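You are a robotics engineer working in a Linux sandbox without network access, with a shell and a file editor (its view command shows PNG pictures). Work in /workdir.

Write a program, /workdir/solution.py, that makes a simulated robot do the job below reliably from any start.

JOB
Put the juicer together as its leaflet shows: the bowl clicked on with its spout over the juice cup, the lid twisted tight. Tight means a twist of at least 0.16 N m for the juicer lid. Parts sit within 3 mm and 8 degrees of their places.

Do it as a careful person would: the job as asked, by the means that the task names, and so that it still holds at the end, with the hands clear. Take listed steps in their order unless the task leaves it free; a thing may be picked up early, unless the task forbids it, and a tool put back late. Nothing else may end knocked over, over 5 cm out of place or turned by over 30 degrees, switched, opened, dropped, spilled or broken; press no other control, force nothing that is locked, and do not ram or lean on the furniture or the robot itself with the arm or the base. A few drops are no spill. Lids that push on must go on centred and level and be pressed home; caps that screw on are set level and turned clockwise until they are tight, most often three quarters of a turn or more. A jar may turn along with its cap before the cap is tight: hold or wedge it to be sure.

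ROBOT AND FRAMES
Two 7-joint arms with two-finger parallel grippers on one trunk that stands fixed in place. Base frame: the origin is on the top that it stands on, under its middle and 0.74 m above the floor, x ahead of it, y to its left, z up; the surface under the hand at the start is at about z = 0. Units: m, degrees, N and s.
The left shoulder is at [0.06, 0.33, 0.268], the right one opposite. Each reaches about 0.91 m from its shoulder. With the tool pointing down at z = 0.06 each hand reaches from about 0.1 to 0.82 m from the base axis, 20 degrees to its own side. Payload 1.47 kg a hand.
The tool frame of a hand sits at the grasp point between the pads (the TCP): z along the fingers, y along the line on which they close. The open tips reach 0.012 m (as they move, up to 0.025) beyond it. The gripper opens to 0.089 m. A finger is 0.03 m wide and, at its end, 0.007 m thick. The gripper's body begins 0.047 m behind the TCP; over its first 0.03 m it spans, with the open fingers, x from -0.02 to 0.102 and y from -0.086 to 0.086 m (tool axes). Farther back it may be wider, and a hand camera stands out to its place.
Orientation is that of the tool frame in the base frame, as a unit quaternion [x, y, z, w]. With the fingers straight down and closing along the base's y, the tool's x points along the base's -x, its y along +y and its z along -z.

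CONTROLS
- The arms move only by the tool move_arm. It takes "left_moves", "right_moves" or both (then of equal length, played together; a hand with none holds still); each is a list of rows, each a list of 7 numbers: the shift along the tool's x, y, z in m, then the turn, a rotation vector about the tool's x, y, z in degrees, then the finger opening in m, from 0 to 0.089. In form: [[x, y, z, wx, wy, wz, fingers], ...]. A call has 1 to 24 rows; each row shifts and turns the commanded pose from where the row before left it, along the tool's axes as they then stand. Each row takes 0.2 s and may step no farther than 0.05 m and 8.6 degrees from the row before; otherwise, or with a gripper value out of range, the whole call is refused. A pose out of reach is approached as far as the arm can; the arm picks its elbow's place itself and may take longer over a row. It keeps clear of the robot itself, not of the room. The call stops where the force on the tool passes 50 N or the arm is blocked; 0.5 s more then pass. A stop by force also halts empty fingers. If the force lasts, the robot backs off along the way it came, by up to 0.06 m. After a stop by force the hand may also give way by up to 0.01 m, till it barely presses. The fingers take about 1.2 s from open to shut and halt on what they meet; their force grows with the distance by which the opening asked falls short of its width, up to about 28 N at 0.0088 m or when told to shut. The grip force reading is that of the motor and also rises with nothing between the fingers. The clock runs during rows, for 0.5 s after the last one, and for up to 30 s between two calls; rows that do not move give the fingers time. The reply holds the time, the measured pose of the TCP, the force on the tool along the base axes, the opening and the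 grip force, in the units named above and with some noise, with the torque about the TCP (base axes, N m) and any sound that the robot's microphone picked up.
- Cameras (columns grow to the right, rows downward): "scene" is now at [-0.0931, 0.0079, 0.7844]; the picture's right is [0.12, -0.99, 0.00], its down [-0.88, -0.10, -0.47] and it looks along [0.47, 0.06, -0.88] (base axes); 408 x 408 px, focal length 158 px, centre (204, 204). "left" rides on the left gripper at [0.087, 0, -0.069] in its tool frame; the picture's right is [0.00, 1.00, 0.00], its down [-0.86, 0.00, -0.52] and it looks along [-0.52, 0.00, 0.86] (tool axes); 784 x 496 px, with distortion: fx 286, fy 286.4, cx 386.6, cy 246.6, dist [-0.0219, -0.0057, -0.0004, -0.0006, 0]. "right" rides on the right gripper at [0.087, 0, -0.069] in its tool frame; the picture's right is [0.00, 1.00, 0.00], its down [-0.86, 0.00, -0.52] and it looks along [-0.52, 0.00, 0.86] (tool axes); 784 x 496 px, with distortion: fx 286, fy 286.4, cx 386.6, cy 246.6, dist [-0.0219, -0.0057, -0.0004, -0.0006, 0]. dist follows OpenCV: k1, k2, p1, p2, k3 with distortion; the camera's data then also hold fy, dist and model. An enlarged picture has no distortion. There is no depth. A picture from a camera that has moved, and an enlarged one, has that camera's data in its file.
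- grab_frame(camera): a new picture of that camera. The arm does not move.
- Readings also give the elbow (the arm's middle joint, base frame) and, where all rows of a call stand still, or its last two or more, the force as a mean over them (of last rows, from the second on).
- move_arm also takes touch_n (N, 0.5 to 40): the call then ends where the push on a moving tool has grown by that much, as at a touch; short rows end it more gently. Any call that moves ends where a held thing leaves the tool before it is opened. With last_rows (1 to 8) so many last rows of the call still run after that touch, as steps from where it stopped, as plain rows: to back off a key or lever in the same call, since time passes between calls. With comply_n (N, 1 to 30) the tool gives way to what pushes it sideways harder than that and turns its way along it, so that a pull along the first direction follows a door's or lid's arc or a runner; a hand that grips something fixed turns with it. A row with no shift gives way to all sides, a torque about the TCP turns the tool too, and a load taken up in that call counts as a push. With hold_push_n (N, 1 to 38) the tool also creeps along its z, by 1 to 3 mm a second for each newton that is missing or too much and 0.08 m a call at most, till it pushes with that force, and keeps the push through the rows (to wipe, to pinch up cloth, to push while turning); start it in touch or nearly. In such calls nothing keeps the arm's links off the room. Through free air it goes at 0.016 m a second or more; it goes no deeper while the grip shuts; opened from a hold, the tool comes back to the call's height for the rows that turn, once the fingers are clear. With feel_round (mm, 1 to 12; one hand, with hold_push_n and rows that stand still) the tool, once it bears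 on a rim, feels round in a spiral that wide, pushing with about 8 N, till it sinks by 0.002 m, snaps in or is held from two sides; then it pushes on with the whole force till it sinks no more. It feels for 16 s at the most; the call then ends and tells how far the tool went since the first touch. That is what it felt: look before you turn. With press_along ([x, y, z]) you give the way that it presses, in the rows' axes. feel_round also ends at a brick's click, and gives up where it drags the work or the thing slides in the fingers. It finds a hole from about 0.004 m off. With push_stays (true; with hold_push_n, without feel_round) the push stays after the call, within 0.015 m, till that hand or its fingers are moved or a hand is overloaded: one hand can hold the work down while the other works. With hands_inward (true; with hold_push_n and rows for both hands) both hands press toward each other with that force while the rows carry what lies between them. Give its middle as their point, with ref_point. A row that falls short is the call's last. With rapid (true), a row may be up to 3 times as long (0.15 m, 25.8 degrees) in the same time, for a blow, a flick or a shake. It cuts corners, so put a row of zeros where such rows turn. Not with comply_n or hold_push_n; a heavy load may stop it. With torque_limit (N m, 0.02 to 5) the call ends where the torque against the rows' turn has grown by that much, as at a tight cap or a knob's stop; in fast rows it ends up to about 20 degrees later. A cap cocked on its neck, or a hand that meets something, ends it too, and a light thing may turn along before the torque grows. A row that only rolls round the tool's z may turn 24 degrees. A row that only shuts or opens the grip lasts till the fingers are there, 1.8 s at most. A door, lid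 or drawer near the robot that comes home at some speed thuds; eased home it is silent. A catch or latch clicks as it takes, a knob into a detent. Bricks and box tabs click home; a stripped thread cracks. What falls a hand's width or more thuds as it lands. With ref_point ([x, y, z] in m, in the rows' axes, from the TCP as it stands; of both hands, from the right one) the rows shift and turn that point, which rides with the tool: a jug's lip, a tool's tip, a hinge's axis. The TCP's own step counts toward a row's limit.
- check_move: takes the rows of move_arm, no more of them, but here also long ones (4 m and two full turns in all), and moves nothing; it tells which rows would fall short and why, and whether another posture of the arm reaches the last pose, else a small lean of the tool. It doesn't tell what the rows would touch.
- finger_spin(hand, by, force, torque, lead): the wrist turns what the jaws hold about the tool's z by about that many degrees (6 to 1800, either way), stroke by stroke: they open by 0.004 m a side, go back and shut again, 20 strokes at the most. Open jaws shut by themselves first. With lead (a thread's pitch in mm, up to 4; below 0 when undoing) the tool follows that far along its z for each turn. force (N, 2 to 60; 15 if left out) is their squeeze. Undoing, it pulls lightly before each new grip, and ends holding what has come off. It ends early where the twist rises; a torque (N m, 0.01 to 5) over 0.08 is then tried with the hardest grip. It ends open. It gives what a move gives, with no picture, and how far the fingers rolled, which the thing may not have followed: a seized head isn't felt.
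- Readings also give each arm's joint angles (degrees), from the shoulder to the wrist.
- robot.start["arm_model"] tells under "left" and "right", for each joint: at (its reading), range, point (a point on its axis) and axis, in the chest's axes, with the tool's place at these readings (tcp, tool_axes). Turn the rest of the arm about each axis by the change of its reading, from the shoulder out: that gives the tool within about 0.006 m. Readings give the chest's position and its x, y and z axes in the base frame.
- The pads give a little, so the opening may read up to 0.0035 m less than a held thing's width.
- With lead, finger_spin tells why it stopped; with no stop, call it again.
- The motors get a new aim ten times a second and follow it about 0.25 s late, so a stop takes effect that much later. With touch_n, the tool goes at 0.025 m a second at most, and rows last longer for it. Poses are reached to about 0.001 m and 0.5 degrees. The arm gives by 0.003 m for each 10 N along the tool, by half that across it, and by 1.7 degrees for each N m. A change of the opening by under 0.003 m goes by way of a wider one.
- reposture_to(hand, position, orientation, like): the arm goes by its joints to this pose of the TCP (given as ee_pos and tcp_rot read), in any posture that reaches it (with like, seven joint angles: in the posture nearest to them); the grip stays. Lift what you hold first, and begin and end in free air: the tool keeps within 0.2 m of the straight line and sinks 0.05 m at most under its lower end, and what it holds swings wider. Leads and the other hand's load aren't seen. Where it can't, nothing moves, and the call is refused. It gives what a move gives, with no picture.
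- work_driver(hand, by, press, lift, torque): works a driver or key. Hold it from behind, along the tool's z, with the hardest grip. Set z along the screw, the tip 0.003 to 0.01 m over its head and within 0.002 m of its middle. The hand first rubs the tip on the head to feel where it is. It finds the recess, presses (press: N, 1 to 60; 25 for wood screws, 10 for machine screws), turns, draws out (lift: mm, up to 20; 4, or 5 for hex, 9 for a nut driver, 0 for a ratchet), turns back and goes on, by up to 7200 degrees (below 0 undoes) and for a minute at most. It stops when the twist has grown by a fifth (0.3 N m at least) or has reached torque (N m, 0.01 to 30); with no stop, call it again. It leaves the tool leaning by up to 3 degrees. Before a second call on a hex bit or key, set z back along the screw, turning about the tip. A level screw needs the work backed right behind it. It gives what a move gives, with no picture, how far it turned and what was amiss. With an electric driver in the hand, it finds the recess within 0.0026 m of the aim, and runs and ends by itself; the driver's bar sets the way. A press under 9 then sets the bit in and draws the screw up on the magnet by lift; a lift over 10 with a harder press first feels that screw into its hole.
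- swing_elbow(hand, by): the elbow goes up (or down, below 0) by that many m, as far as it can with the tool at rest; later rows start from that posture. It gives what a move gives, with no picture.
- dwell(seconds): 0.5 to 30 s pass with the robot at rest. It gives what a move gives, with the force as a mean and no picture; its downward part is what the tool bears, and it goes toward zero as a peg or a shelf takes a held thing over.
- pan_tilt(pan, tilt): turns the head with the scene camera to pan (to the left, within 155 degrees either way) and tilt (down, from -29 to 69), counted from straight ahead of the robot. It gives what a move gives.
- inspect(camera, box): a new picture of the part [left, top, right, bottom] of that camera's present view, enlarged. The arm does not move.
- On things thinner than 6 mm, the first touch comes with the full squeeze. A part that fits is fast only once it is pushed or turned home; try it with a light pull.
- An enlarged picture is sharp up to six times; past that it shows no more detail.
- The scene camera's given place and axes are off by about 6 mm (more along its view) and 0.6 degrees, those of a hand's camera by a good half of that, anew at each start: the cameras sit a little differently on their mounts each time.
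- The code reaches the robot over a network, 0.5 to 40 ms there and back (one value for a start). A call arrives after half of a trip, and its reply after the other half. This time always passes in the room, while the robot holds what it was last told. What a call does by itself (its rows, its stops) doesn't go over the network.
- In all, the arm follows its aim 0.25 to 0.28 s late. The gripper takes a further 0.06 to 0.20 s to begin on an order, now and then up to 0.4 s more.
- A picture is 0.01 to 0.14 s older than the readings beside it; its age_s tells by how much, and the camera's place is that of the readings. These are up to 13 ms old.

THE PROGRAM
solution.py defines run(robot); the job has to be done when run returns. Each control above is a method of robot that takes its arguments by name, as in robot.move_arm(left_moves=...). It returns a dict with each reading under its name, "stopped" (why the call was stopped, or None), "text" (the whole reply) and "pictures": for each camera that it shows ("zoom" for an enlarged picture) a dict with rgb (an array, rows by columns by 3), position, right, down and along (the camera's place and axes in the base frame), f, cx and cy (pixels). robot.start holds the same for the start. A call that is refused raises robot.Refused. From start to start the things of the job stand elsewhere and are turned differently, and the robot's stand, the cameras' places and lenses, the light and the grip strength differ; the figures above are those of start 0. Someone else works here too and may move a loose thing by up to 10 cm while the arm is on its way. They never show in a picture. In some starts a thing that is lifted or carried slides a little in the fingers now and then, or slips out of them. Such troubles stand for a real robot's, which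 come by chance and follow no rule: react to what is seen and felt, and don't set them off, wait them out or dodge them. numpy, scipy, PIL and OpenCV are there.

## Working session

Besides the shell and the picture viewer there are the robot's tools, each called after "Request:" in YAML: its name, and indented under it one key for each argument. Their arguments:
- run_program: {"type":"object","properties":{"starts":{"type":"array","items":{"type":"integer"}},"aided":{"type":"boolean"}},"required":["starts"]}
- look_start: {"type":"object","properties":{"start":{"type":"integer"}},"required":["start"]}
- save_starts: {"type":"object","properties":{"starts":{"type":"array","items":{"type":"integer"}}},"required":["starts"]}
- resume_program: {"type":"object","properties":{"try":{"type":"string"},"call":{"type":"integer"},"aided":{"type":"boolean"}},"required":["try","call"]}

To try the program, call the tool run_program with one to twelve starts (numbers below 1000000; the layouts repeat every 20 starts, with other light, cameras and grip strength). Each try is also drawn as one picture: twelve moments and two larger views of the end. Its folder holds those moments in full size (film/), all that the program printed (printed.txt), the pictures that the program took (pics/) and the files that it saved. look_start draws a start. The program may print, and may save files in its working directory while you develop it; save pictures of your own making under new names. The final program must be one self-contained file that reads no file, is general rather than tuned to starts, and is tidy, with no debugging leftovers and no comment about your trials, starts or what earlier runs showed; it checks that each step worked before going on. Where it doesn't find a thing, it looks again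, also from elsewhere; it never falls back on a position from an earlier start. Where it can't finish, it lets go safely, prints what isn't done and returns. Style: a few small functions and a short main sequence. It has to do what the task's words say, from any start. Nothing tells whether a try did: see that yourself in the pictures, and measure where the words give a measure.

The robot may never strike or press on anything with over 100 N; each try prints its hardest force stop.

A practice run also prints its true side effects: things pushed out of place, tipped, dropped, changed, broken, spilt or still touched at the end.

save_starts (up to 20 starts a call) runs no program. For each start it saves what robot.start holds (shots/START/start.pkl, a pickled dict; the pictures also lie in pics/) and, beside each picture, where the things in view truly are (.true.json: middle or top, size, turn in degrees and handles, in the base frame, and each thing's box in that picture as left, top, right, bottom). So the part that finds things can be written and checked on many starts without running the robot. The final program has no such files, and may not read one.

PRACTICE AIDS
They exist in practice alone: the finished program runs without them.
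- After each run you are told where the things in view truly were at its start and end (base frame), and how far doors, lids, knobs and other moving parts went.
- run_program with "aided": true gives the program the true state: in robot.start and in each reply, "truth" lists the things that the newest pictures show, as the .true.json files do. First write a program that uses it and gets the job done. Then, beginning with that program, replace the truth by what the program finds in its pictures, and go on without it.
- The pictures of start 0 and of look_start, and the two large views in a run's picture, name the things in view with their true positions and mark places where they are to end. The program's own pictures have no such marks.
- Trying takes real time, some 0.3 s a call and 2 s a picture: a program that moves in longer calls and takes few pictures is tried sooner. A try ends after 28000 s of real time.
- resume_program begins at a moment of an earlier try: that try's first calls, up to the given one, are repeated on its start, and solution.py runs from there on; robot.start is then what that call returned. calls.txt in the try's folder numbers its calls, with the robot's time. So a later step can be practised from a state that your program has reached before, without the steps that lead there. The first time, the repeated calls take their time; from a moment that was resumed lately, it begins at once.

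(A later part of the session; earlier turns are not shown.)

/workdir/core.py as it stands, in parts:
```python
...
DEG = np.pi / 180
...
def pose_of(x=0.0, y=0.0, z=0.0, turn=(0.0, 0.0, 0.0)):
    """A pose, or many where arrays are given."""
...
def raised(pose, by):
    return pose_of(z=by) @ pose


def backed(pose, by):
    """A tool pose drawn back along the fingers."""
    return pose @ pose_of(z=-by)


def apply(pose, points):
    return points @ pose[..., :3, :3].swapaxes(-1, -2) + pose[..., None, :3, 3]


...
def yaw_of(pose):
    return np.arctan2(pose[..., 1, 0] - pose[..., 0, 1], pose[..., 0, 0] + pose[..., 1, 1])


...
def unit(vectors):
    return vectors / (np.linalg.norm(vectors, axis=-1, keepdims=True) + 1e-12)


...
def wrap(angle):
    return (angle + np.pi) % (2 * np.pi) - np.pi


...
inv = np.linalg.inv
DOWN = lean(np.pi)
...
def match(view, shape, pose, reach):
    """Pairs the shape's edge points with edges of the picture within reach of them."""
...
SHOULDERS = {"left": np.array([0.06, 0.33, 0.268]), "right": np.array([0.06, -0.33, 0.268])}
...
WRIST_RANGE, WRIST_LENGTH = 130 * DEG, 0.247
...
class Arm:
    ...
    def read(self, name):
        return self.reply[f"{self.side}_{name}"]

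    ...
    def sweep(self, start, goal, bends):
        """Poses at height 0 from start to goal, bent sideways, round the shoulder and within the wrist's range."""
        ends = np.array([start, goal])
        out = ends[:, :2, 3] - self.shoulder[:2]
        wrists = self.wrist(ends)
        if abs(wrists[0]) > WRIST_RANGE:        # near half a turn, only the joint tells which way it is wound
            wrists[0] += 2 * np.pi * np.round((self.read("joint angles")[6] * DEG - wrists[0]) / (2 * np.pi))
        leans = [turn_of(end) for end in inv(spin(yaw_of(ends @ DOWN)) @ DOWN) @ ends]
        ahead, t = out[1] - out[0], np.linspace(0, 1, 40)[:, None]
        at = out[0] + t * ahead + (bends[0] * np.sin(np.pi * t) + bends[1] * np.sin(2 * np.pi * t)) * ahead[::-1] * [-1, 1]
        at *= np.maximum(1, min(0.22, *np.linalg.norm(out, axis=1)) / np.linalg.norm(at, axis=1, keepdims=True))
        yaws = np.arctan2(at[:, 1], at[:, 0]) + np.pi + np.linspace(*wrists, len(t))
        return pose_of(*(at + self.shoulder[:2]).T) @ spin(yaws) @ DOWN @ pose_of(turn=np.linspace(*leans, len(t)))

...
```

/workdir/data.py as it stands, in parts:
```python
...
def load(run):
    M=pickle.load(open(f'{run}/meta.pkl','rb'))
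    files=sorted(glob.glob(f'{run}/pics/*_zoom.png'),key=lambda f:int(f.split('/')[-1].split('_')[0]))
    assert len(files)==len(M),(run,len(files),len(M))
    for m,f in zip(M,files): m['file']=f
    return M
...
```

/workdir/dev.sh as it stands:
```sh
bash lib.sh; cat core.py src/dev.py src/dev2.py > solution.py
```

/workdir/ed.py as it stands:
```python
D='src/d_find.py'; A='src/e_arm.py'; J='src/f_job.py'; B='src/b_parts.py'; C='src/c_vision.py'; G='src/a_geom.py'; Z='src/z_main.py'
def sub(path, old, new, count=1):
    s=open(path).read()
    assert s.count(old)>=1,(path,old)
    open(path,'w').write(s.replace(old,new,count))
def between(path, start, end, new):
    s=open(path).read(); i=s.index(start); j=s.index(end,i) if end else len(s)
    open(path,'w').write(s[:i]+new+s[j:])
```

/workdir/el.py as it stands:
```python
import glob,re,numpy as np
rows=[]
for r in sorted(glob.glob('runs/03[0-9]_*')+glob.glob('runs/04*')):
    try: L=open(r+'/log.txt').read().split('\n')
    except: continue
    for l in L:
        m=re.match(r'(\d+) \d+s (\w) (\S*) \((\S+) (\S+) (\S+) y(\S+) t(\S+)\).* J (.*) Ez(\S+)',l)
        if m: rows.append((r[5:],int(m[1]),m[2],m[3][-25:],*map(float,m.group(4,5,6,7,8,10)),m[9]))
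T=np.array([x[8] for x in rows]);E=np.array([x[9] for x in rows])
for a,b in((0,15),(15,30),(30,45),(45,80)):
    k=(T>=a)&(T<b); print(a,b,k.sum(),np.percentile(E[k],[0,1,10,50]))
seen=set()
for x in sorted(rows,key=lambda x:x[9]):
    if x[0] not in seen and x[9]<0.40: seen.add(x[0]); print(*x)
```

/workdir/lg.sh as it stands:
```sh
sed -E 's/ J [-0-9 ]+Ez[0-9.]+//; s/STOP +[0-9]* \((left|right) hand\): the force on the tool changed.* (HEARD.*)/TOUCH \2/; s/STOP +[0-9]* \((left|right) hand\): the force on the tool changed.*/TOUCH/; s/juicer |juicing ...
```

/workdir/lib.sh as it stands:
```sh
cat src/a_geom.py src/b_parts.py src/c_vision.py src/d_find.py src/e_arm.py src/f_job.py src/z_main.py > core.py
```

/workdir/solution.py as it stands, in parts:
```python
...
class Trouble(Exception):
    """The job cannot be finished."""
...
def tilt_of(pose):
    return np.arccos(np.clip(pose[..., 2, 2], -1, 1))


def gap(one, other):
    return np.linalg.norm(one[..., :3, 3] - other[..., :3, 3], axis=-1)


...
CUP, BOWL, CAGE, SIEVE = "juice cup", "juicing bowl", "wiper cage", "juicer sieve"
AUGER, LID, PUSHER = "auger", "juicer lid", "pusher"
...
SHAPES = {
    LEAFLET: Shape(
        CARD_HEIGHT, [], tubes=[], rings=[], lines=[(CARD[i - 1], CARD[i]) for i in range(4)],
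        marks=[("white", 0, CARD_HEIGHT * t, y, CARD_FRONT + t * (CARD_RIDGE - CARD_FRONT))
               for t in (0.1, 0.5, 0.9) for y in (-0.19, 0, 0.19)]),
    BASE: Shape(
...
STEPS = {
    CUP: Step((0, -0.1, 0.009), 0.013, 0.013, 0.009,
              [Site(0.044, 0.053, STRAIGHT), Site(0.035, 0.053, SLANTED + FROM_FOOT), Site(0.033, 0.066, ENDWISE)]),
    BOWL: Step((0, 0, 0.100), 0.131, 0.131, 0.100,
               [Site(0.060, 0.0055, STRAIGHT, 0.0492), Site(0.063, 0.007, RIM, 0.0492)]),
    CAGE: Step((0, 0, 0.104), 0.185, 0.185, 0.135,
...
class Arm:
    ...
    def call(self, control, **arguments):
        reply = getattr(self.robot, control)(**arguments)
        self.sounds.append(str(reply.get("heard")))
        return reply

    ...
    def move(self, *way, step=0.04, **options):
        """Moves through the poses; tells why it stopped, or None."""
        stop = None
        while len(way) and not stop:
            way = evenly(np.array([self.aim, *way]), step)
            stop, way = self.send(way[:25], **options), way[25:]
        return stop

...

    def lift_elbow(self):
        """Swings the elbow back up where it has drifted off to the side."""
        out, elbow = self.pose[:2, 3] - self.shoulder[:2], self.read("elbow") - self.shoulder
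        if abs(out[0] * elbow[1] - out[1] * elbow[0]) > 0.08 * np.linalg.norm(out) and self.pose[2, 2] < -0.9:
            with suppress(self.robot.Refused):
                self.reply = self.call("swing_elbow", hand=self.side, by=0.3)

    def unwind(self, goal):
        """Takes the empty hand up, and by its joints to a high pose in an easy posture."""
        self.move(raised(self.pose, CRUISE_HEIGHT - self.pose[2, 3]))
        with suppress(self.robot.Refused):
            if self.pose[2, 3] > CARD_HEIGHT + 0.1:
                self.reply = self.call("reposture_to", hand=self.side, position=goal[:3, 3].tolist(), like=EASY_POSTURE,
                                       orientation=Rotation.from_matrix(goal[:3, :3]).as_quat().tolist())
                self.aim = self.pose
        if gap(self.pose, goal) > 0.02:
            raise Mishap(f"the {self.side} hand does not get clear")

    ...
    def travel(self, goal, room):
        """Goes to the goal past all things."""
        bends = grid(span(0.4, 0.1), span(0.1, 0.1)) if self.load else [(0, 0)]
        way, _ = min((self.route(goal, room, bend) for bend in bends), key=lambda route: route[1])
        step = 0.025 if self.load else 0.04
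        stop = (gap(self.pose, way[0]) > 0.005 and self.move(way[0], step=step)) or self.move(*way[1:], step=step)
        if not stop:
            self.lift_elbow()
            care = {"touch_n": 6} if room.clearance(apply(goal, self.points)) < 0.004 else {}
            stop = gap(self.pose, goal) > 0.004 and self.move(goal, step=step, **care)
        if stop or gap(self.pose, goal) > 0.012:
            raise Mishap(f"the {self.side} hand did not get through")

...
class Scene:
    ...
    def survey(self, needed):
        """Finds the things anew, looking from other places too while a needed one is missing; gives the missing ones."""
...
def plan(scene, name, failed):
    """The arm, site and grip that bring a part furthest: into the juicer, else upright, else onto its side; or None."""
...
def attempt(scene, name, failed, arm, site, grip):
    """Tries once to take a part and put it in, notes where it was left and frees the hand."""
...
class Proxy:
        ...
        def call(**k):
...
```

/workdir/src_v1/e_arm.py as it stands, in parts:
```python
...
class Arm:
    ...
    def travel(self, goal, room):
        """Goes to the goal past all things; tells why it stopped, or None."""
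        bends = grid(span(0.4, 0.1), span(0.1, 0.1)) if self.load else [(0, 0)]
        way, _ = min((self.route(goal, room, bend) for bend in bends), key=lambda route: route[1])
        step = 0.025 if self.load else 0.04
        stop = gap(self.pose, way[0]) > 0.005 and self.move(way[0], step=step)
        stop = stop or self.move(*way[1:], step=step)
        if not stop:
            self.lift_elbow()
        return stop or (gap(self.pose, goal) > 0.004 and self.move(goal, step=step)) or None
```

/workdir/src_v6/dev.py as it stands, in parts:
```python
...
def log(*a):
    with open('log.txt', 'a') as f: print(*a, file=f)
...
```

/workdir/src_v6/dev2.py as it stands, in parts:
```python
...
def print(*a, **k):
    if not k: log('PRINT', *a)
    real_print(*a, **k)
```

```bash
cd /workdir && python - <<'E'
from ed import *
sub(A,"""            wrists[0] += 2 * np.pi * np.round((self.read("joint angles")[6] * DEG - wrists[0]) / (2 * np.pi))
""","""            wound = self.read("joint angles")[6] * DEG * np.sign(self.shoulder[1])
            wrists[0] = wound + wrap(wrists[0] - wound)
""")
E
bash lib.sh; cat > el2.py <<'E'
import glob,re,pickle
from data import *
AM=pickle.load(open('shots/0/start.pkl','rb'))['arm_model']
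def fk(side,J):
    m=AM[side]; T=np.eye(4); out=[]
    for a,p,ax,j in zip(m['at'],m['point'],m['axis'],J):
        out.append(apply(T,np.array([p]))[0]+[0,0,.268])
        T=T@pose_of(*p)@pose_of(turn=np.array(ax)*(j-a)*DEG)@inv(pose_of(*p))
    tool=np.eye(4); tool[:3,:3]=np.array(m['tool_axes']).T; tool[:3,3]=m['tcp']
    return np.array(out),raised(T@tool,.268)
rows=[]; bad=0; n=0
for r in sorted(glob.glob('runs/03[0-9]_*')+glob.glob('runs/04*')):
    try: L=open(r+'/log.txt').read().split('\n')
    except: continue
    last=None
    for l in L:
        m=re.match(r'(\d+) \d+s (\w) (\S*) \((\S+) (\S+) (\S+) y(\S+) t(\S+)\).* J (.*) Ez(\S+)',l)
        if not m: continue
        side={'l':'left','r':'right'}[m[2]]; J=list(map(float,m[9].split()))
        if int(m[1])<=2 and r<'runs/040':
            P,T=fk(side,J); o=T[:2,3]-SHOULDERS[side][:2]; w=wrap(yaw_of(T@DOWN)-np.arctan2(o[1],o[0])-np.pi)
            n+=1; bad=max(bad,abs(wrap(w-J[6]*DEG*np.sign(SHOULDERS[side][1])))/DEG)
        if float(m[8])>35 and float(m[6])<130:
            P,T=fk(side,J); S=SHOULDERS[side]; R=backed(T,WRIST_LENGTH)[:3,3]
            u=unit(R-S); up=unit(np.array([0,0,1])-u[2]*u); sd=np.cross(u,up)
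            ang=lambda v:np.degrees(np.arctan2(v@sd,v@up))
            key=(r,round(ang(-T[:3,2])/10))
            if key!=last: rows.append((ang(-T[:3,2]),ang(P[3]-S),float(m[8]),P[3][2],np.linalg.norm(R-S),r[5:],m[1],J[4]))
            last=key
print('start wrist vs joint: worst',bad,'of',n)
for x in sorted(rows,key=lambda x:-abs(x[1]))[:22]: print('tool %.0f elbow %.0f tilt %.0f ez %.2f d %.2f %s %s J5 %.0f'%x)
a=np.array([x[:2] for x in rows]); print(len(a),np.polyfit(a[:,0],a[:,1],1))
for lo in range(0,100,20):
    k=(abs(a[:,0])>=lo)&(abs(a[:,0])<lo+20)
    if k.any(): print(lo,k.sum(),np.percentile(a[k,1]*np.sign(a[k,0]),[0,25,50,75,100]).round())
E
python el2.py | head -40
```

```text
start wrist vs joint: worst 31.749144686503197 of 142
tool 39 elbow 94 tilt 58 ez 0.23 d 0.39 043_start98 230 J5 -44
tool -58 elbow -88 tilt 60 ez 0.29 d 0.24 036_start60 113 J5 -53
tool -52 elbow -86 tilt 60 ez 0.30 d 0.26 036_start60 120 J5 -47
tool -45 elbow -82 tilt 50 ez 0.31 d 0.22 032_start37 232 J5 -41
tool -47 elbow -78 tilt 50 ez 0.33 d 0.26 037_start57 246 J5 -34
tool -44 elbow -77 tilt 50 ez 0.34 d 0.26 037_start57 249 J5 -39
tool -50 elbow -76 tilt 55 ez 0.29 d 0.62 043_start95 180 J5 -24
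tool -39 elbow -59 tilt 45 ez 0.42 d 0.29 037_start82 271 J5 -19
tool -38 elbow -59 tilt 40 ez 0.42 d 0.26 042_start97 360 J5 -26
tool -43 elbow -56 tilt 46 ez 0.43 d 0.22 036_start60 451 J5 -22
tool -38 elbow -55 tilt 40 ez 0.43 d 0.24 034_start57 271 J5 -23
tool -50 elbow -54 tilt 60 ez 0.44 d 0.30 037_start73 353 J5 -4
tool -42 elbow -52 tilt 50 ez 0.45 d 0.32 038_start82 343 J5 -11
tool -47 elbow -52 tilt 57 ez 0.40 d 0.55 033_start50 201 J5 -4
tool -55 elbow -49 tilt 55 ez 0.44 d 0.36 043_start91 145 J5 -29
tool -28 elbow -49 tilt 36 ez 0.46 d 0.29 034_start57 290 J5 -22
tool -52 elbow -48 tilt 69 ez 0.41 d 0.47 037_start74 275 J5 3
tool -43 elbow -48 tilt 46 ez 0.45 d 0.46 033_start50 214 J5 -6
tool -54 elbow -47 tilt 55 ez 0.45 d 0.36 043_start91 148 J5 -30
tool -33 elbow -47 tilt 35 ez 0.46 d 0.28 037_start82 201 J5 -15
tool -55 elbow -47 tilt 55 ez 0.46 d 0.36 043_start91 144 J5 -29
tool -42 elbow -46 tilt 42 ez 0.47 d 0.25 036_start63 414 J5 -17
74 [ 0.6637 -6.0885]
0 20 [-39.  -2.   2.  17.  22.]
20 18 [-14.   1.  25.  49.  94.]
40 34 [-9. 17. 43. 52. 88.]
60 2 [-1.  0.  1.  2.  3.]
```

```bash
cd /workdir && python - <<'E'
from ed import *
between(A,"    def lift_elbow(self):","    def unwind(",'''    def lift_elbow(self):
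        """Swings the elbow back up where it has drifted off to the side."""
        out, elbow = backed(self.pose, WRIST_LENGTH)[:2, 3] - self.shoulder[:2], self.read("elbow") - self.shoulder
        if abs(out[0] * elbow[1] - out[1] * elbow[0]) > 0.08 * np.linalg.norm(out):
            with suppress(self.robot.Refused):
                self.reply = self.call("swing_elbow", hand=self.side, by=0.3)

''')
sub(A,"""        stop = (gap(self.pose, way[0]) > 0.005 and self.move(way[0], step=step)) or self.move(*way[1:], step=step)
        if not stop:
            self.lift_elbow()
            care""","""        stop = gap(self.pose, way[0]) > 0.005 and self.move(way[0], step=step)
        for leg in np.array_split(way[1:], 1 if tilt_of(way).min() > 155 * DEG else 4):     # a leaning hand lets the elbow sink
            stop = stop or self.move(*leg, step=step) or self.lift_elbow()
        if not stop:
            care""")
E
bash dev.sh; cat >> solution.py <<'E'
real_mount = mount
def mount(scene, name):
    global table_tilts, options
    if name == AUGER: raise Trouble('test over')
    if name in (SIEVE, CAGE):
        rt, ro = table_tilts, options
        wants = [lambda o: o[2] is STEPS[name].sites[1] and o[3][2, 2] > -0.7] + [lambda o: o[2] is STEPS[name].sites[-1]]
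        for i, want in enumerate(wants):
            table_tilts = rt if i else (lambda n: (SHAPES[n].lying,))
            options = lambda s, n, p, f: filter(want, ro(s, n, p, f))
            c = plan(scene, name, [])
            options = ro
            log('FORCED', c and STEPS[name].sites.index(c[1]))
            if c:
                attempt(scene, name, [], *c); scene.survey([name])
        table_tilts, options = rt, ro
    real_mount(scene, name)
E
```

```text
(no output)
```

Request:
run_program:
  starts: [98,95,94]
  aided: true

```text
start 98: the program ran to its end; ended at 693 s after 465 calls; force stops 0; side effects: none; picture: runs/044_start98/film.png
truly, at the start (base frame, m): juicer base middle [0.308, 0.036, 0.066], turned -74.0 degrees; wiper cage middle [0.462, 0.439, 0.042], turned -27.0 degrees; juicer sieve middle [0.403, -0.364, 0.043], turned 130.0 degrees; auger middle [0.293, -0.429, 0.039], turned -169.0 degrees; pusher middle [0.291, 0.547, 0.042], turned -124.0 degrees; juice cup middle [0.309, 0.45, 0.037], turned 57.0 degrees; juicing bowl middle [0.292, -0.169, 0.047], turned 104.0 degrees; juicer lid middle [0.35, 0.262, 0.037], turned -88.0 degrees; right juicer tray middle [0.358, -0.265, 0.006], turned -90.0 degrees; juicer leaflet middle [0.546, 0.1, 0.133], turned -90.0 degrees
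truly, at the end (base frame, m): juicer base middle [0.308, 0.036, 0.066], turned -74.0 degrees; wiper cage middle [0.342, 0.046, 0.142], turned 2.0 degrees; juicer sieve middle [0.342, 0.047, 0.143], turned -67.0 degrees; auger middle [0.293, -0.429, 0.039], turned -169.0 degrees; pusher middle [0.291, 0.547, 0.042], turned -124.0 degrees; juice cup middle [0.246, 0.017, 0.042], turned -51.0 degrees; juicing bowl middle [0.325, 0.021, 0.143], turned -74.0 degrees; juicer lid middle [0.35, 0.262, 0.037], turned -88.0 degrees; left juicer tray middle [0.358, 0.465, 0.006], turned -90.0 degrees; right juicer tray middle [0.358, -0.265, 0.006], turned -90.0 degrees
the juice cup is in place
the juicing bowl has slid in the fingers; trying again
the juicing bowl is in place
the wiper cage needs another grip; trying again
the wiper cage needs another grip; trying again
the wiper cage needs another grip; trying again
the fingers met something at the wiper cage; trying again
the wiper cage lies otherwise than it seemed; trying again
the wiper cage is in place
the juicer sieve needs another grip; trying again
the juicer sieve needs another grip; trying again
the juicer sieve needs another grip; trying again
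the juicer sieve has slid in the fingers; trying again
the juicer sieve is in place
Not done: auger, juicer lid, pusher, as test over

start 95: the program ran to its end; ended at 574 s after 381 calls; force stops 0; side effects: none; picture: runs/044_start95/film.png
truly, at the start (base frame, m): juicer base middle [0.246, 0.135, 0.066], turned -70.0 degrees; wiper cage middle [0.194, 0.511, 0.042], turned -101.0 degrees; juicer sieve middle [0.205, -0.36, 0.043], turned -126.0 degrees; auger middle [0.255, -0.039, 0.039], turned -125.0 degrees; pusher middle [0.34, 0.528, 0.042], turned -73.0 degrees; juice cup middle [0.249, 0.377, 0.037], turned -128.0 degrees; juicing bowl middle [0.256, -0.175, 0.047], turned 86.0 degrees; juicer lid middle [0.385, 0.389, 0.041], turned -88.0 degrees; juicer leaflet middle [0.496, 0.1, 0.133], turned -90.0 degrees; right juicer tray middle [0.308, -0.265, 0.006], turned -90.0 degrees; left juicer tray middle [0.308, 0.465, 0.006], turned -90.0 degrees
truly, at the end (base frame, m): juicer base middle [0.246, 0.135, 0.066], turned -70.0 degrees; wiper cage middle [0.28, 0.146, 0.142], turned -28.0 degrees; juicer sieve middle [0.281, 0.145, 0.143], turned 170.0 degrees; auger middle [0.255, -0.039, 0.039], turned -125.0 degrees; pusher middle [0.34, 0.528, 0.042], turned -73.0 degrees; juice cup middle [0.185, 0.115, 0.042], turned 94.0 degrees; juicing bowl middle [0.263, 0.121, 0.143], turned -71.0 degrees; juicer lid middle [0.385, 0.389, 0.041], turned -88.0 degrees; left juicer tray middle [0.308, 0.465, 0.006], turned -90.0 degrees; right juicer tray middle [0.308, -0.265, 0.006], turned -90.0 degrees
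the juice cup is in place
the juicing bowl is in place
the wiper cage needs another grip; trying again
the wiper cage needs another grip; trying again
the wiper cage needs another grip; trying again
the fingers did not close on the wiper cage; trying again
the wiper cage is in place
the juicer sieve needs another grip; trying again
the juicer sieve needs another grip; trying again
the juicer sieve is in place
Not done: auger, juicer lid, pusher, as test over

start 94: the program ran to its end; ended at 455 s after 310 calls; force stops 0; side effects: none; picture: runs/044_start94/film.png
truly, at the start (base frame, m): juicer base middle [0.212, -0.012, 0.066], turned 5.0 degrees; wiper cage middle [0.418, 0.479, 0.042], turned -90.0 degrees; juicer sieve middle [0.446, -0.371, 0.043], turned 41.0 degrees; auger middle [0.218, -0.373, 0.043], turned 54.0 degrees; pusher middle [0.209, 0.396, 0.042], turned 142.0 degrees; juice cup middle [0.345, 0.056, 0.033], turned 102.0 degrees; juicing bowl middle [0.293, -0.24, 0.047], turned 95.0 degrees; juicer lid middle [0.236, 0.185, 0.037], turned -171.0 degrees; juicer leaflet middle [0.496, 0.05, 0.133], turned -90.0 degrees; right juicer tray middle [0.323, -0.326, 0.006], turned -93.0 degrees
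truly, at the end (base frame, m): juicer base middle [0.212, -0.012, 0.066], turned 5.0 degrees; wiper cage middle [0.208, 0.024, 0.142], turned 101.0 degrees; juicer sieve middle [0.207, 0.025, 0.143], turned -149.0 degrees; auger middle [0.218, -0.373, 0.043], turned 54.0 degrees; pusher middle [0.209, 0.396, 0.042], turned 142.0 degrees; juice cup middle [0.218, -0.075, 0.042], turned 2.0 degrees; juicing bowl middle [0.23, 0.002, 0.143], turned 6.0 degrees; juicer lid middle [0.236, 0.185, 0.037], turned -171.0 degrees; right juicer tray middle [0.323, -0.326, 0.006], turned -93.0 degrees; left juicer tray middle [0.308, 0.415, 0.006], turned -90.0 degrees
the juice cup is in place
the juicing bowl is in place
the wiper cage needs another grip; trying again
the wiper cage needs another grip; trying again
the wiper cage is in place
the juicer sieve needs another grip; trying again
the juicer sieve needs another grip; trying again
the juicer sieve is in place
Not done: auger, juicer lid, pusher, as test over
```

```bash
cd /workdir; sed -i "s#glob.glob('runs/03\[0-9\]_\*')+glob.glob('runs/04\*')#glob.glob(__import__('sys').argv[1])#" el.py && python el.py 'runs/044_*' | cut -c1-150 | head; grep -hE "STOP|MOVED juicer (leaf|base)|MOVED .*tray|unwind" runs/044_*/log.txt | grep -v "touch" | sed -E 's/F \[.*w[0-9.]+//' | cut -c1-190 | head; grep -hE "lift_elbow" -B1 runs/044_*/log.txt | grep -E " t[3-6][0-9]\." | sed -E 's/F \[.*w[0-9.]+//' | cut -c1-140 | head -14
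```

```text
0 15 478 [0.42 0.44 0.49 0.55]
15 30 86 [0.17  0.187 0.47  0.55 ]
30 45 119 [0.41   0.4718 0.5    0.55  ]
45 80 102 [0.31   0.3102 0.391  0.56  ]
044_start98 351 r let_go 262.9 -197.4 136.3 -128.0 23.0 0.17 75 -114 -65 181 -76 93 22
044_start94 114 r approach 373.7 462.0 86.7 -85.0 55.0 0.31 57 72 21 50 41 18 -75
044_start95 328 l rest_load>put_down 212.6 -346.7 34.6 40.0 58.2 0.38 47 59 24 79 53 48 -120
70 137s r lower (217.8 -78.4 73.3 y-105 t9.7)  J 76 -23 -25 171 -15 22 -10 Ez0.56 STOP  2 (right hand): the force on the tool changed by as much as was asked; the commanded pose now l 
127 220s r rest_load>put_down (255.5 -197.7 58.5 y-121 t34.9)  J 55 3 -14 146 -8 65 -12 Ez0.56 STOP  7 (right hand): the force on the tool changed by as much as was asked; the commanded pose
164 263s r rest_load>put_down (314.6 -263.6 89.2 y78 t44.7)  J 16 2 23 145 -31 72 161 Ez0.56 STOP  8 (right hand): the force on the tool changed by as much as was asked; the commanded pose n
199 311s r lower (163.9 19.7 209.9 y-84 t0.4)  J 63 -19 10 139 4 60 -26 Ez0.56 STOP  21 (right hand): the force on the tool changed by as much as was asked; the commanded pose now  
227 348s r rest_load>put_down (315.6 -299.6 54.9 y-177 t25.6)  J 25 0 -19 149 1 57 3 Ez0.56 STOP  8 (right hand): the force on the tool changed by as much as was asked; the commanded pose no
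260 385s r rest_load>put_down (438.7 -360.6 32.9 y120 t58.2)  J -14 19 35 150 -94 67 162 Ez0.53 STOP  8 (right hand): the force on the tool changed by as much as was asked; the commanded pos
293 432s r lower (168.5 16.3 212.0 y-83 t9.8)  J 85 -27 -14 147 -2 51 -24 Ez0.55 STOP  22 (right hand): the force on the tool changed by as much as was asked; the commanded pose now  
70 139s l lower (182.5 114.1 73.7 y10 t9.8)  J 64 -30 3 174 -15 34 -92 Ez0.55 STOP  3 (left hand): the force on the tool changed by as much as was asked; the commanded pose now li 
129 232s l rest_load>put_down (177.0 -149.9 55.9 y98 t34.7)  J 87 18 -4 128 139 0 -137 Ez0.53 STOP  8 (left hand): the force on the tool changed by as much as was asked; the commanded pose n
165 278s r rest_load>put_down (176.2 -142.0 55.2 y-88 t40.4)  J 54 4 18 148 -17 68 -6 Ez0.56 STOP  8 (right hand): the force on the tool changed by as much as was asked; the commanded pose n
108 189s r approach>travel (373.4 403.4 157.5 y-87 t55.1)  J 26 68 56 78 -43 10 -16 Ez0.35  
109 191s r approach>travel>lift_elbow (373.5 403.7 158.4 y-87 t55.3)  J 48 51 27 77 50 11 -82 Ez0.41  
322 483s l rest_load>put_down>travel (213.3 -308.1 74.5 y67 t43.1)  J 21 56 53 110 -31 7 -33 Ez0.41  
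323 486s l rest_load>put_down>travel>lift_elbow (212.9 -308.4 74.4 y67 t42.6)  J 56 36 20 105 64 19 -103 Ez0.48  
136 234s l approach>travel (402.3 407.8 196.4 y-126 t44.0)  J -34 -45 38 168 -22 25 74 Ez0.50  
137 235s l approach>travel>lift_elbow (402.4 407.9 196.9 y-126 t43.9)  J -17 -38 18 166 -47 33 91 Ez0.53  
138 236s l approach>travel (393.4 391.8 149.6 y-110 t55.0)  J -29 -24 48 160 -56 48 130 Ez0.55  
139 238s l approach>travel>lift_elbow (393.4 391.9 149.6 y-110 t55.0)  J -20 -20 38 160 -60 52 132 Ez0.56  
201 332s r survey>overview>park>travel>lift_elbow (319.9 -290.8 185.6 y-86 t30.0)  J -7 -36 -7 158 27 67 -119 Ez0.54  
302 476s r approach>travel (385.7 -303.8 273.5 y143 t31.9)  J -16 -55 31 157 4 50 43 Ez0.47  
303 477s r approach>travel>lift_elbow (385.9 -303.7 273.5 y143 t31.8)  J 1 -49 16 157 -16 51 59 Ez0.50  
304 478s r approach>travel (363.5 -306.3 197.4 y124 t44.2)  J -9 -47 41 165 -20 47 93 Ez0.50  
305 480s r approach>travel>lift_elbow (363.8 -306.1 197.7 y124 t44.1)  J 19 -36 13 162 -44 58 111 Ez0.53  
381 579s r rest_load>put_down>travel (315.7 -192.3 119.8 y-90 t35.0)  J 40 -32 -35 168 28 40 -103 Ez0.54  
```

```bash
cd /workdir && W=150 bash lg.sh runs/044_start98 | awk '/FORCED/{n++} n>=1' | grep -E "FORCED|PLAN|cage|MOVED|STOP|TOUCH|grasp" | grep -v "FIND" | cut -c1-130 | head -44
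```

```text
FORCED 1
  SIGHT cage (460.8 438.9 2.9 y100 t0.0) d(-1.2 -0.1 -1.1) Tt0 0.93 7
146 246s l grasp>fingers (414.4 442.9 87.4 y-110 t55.1) F [0.0, 0.7, -0.1] Tz 0.0 w6.6  
  LOAD cage (459.5 431.2 24.6 y99 t1.5) d(-0.4 -0.4 -1.4) Tt2 0.85 53 slid 8.5
PRINT the cage needs another grip; trying again
  LOAD cage (154.1 208.2 76.6 y70 t89.8) d(0.1 -0.2 0.8) Tt90 0.87 3 slid 1.6
158 261s l rest_load>put_down (190.2 294.6 54.1 y-141 t34.9) F [0.3, -0.7, 1.9] Tz 0.01 w6.6 TOUCH
PLAN cage right 2 (154.1 207.7 48.2 y70 t89.8) lean 125
FORCED 2
  SIGHT cage (156.0 202.4 48.1 y70 t89.9) d(-0.9 -2.2 0.2) Tt90 0.72 4
184 302s r grasp>fingers (134.8 211.2 91.1 y-157 t58.6) F [0.3, 0.2, 0.3] Tz -0.02 w5.3  
  LOAD cage (155.5 196.5 72.7 y69 t95.3) d(-0.8 -1.1 -0.8) Tt95 0.71 53 slid 5.8
PRINT the cage needs another grip; trying again
  LOAD cage (290.3 -224.9 77.3 y99 t89.7) d(0.2 -1.5 -0.5) Tt90 0.73 53 slid 1.9
194 324s r rest_load>put_down (260.3 -254.8 56.8 y-53 t37.1) F [0.3, 0.9, 0.8] Tz 0.02 w5.3 TOUCH
PLAN cage left 1 (292.1 -222.9 51.0 y100 t90.1) lean 45
  SIGHT cage (291.6 -222.8 50.9 y100 t89.8) d(0.5 0.0 -1.0) Tt90 0.84 4
221 357s l grasp>fingers (214.3 -168.3 73.7 y129 t48.0) F [-0.5, 0.3, 0.6] Tz 0.0 w6.1  
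  LOAD cage (289.6 -212.3 49.2 y103 t73.8) d(0.3 1.0 -1.2) Tt74 0.81 53 slid 25.9
PRINT the cage needs another grip; trying again
  LOAD cage (214.8 162.4 29.0 y49 t3.0) d(0.8 0.5 -1.0) Tt3 0.81 53 slid 5.1
231 374s l rest_load>put_down (174.3 154.0 87.4 y89 t31.7) F [-0.5, 0.4, -0.5] Tz 0.01 w6.5 TOUCH
PLAN cage left 0 (218.1 162.7 -0.7 y50 t0.2) lean 0
  SIGHT cage (217.2 162.7 -0.6 y48 t0.0) d(-0.8 -0.3 -0.6) Tt0 0.91 7
251 400s l approach (226.5 206.0 100.7 y168 t0.4) F [0.2, 1.6, 1.3] Tz -0.02 w31.1 TOUCH
PRINT the fingers met something at the cage; trying again
    EXAM cage 0.70 (176.9 249.9 0.6 y-63 t0.0) d(-0.1 -1.1 0.6) Tt0
PLAN cage left 0 (176.9 249.9 0.6 y-63 t0.0) lean 0
  SIGHT cage (176.5 250.6 -0.3 y-63 t0.0) d(-0.5 -0.4 -0.3) Tt0 0.9 7
PRINT the cage lies otherwise than it seemed; trying again
PLAN cage left 0 (176.5 250.6 -0.3 y-63 t0.0) lean 0
  SIGHT cage (177.0 250.9 -0.5 y-64 t0.0) d(-0.0 -0.1 -0.5) Tt0 0.93 7
280 442s l grasp>fingers (221.4 240.0 86.5 y77 t0.3) F [0.1, -0.7, 0.2] Tz -0.01 w6.2  
  LOAD cage (177.1 250.4 19.5 y-64 t0.2) d(-0.0 0.4 -0.5) Tt0 0.9 3 slid 0.9
  LOAD cage (340.9 46.3 220.9 y25 t2.1) d(-0.0 0.5 -0.1) Tt2 0.85 6 slid 6.9
  LOAD cage (342.6 46.0 192.7 y26 t0.1) d(-0.3 0.0 -0.3) Tt0 0.86 3 slid 0.2
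292 463s l lower (352.3 89.5 210.5 y167 t2.5) F [-0.6, 0.5, 0.3] Tz 0.0 w5.7 TOUCH
  ON cage ('(-0.6 0.7 0.0 y-0 t0.0)', 'd(0.2 -0.3 0.0) Tt0', True) [0.55] 0.82 6
PRINT the cage is in place
PLAN sieve right 1 (403.8 -362.5 2.0 y107 t0.0) lean 55
FORCED 1
313 490s r grasp>fingers (361.4 -365.1 91.9 y108 t55.1) F [0.2, -0.8, 0.3] Tz -0.01 w5.6  
323 503s r rest_load>put_down (303.6 -243.9 63.8 y161 t24.8) F [0.6, -0.8, -0.5] Tz 0.0 w4.5 TOUCH
PLAN sieve right 3 (243.3 -168.9 38.1 y170 t79.0) lean 70
```

```bash
cd /workdir && cat lib.sh && bash lib.sh && cp core.py solution.py && wc solution.py && python -c "import ast;ast.parse(open('solution.py').read())" && grep -n -i -E "truth|debug|test over|open\(|imwrite|pickle|start [0-9]|trial" solution.py | head; awk 'length>120' solution.py | wc -l; python -m pyflakes solution.py 2>&1 | head
```

```text
cat src/a_geom.py src/b_parts.py src/c_vision.py src/d_find.py src/e_arm.py src/f_job.py src/z_main.py > core.py
 1593  9952 79837 solution.py
41
python3.13: No module named pyflakes
```

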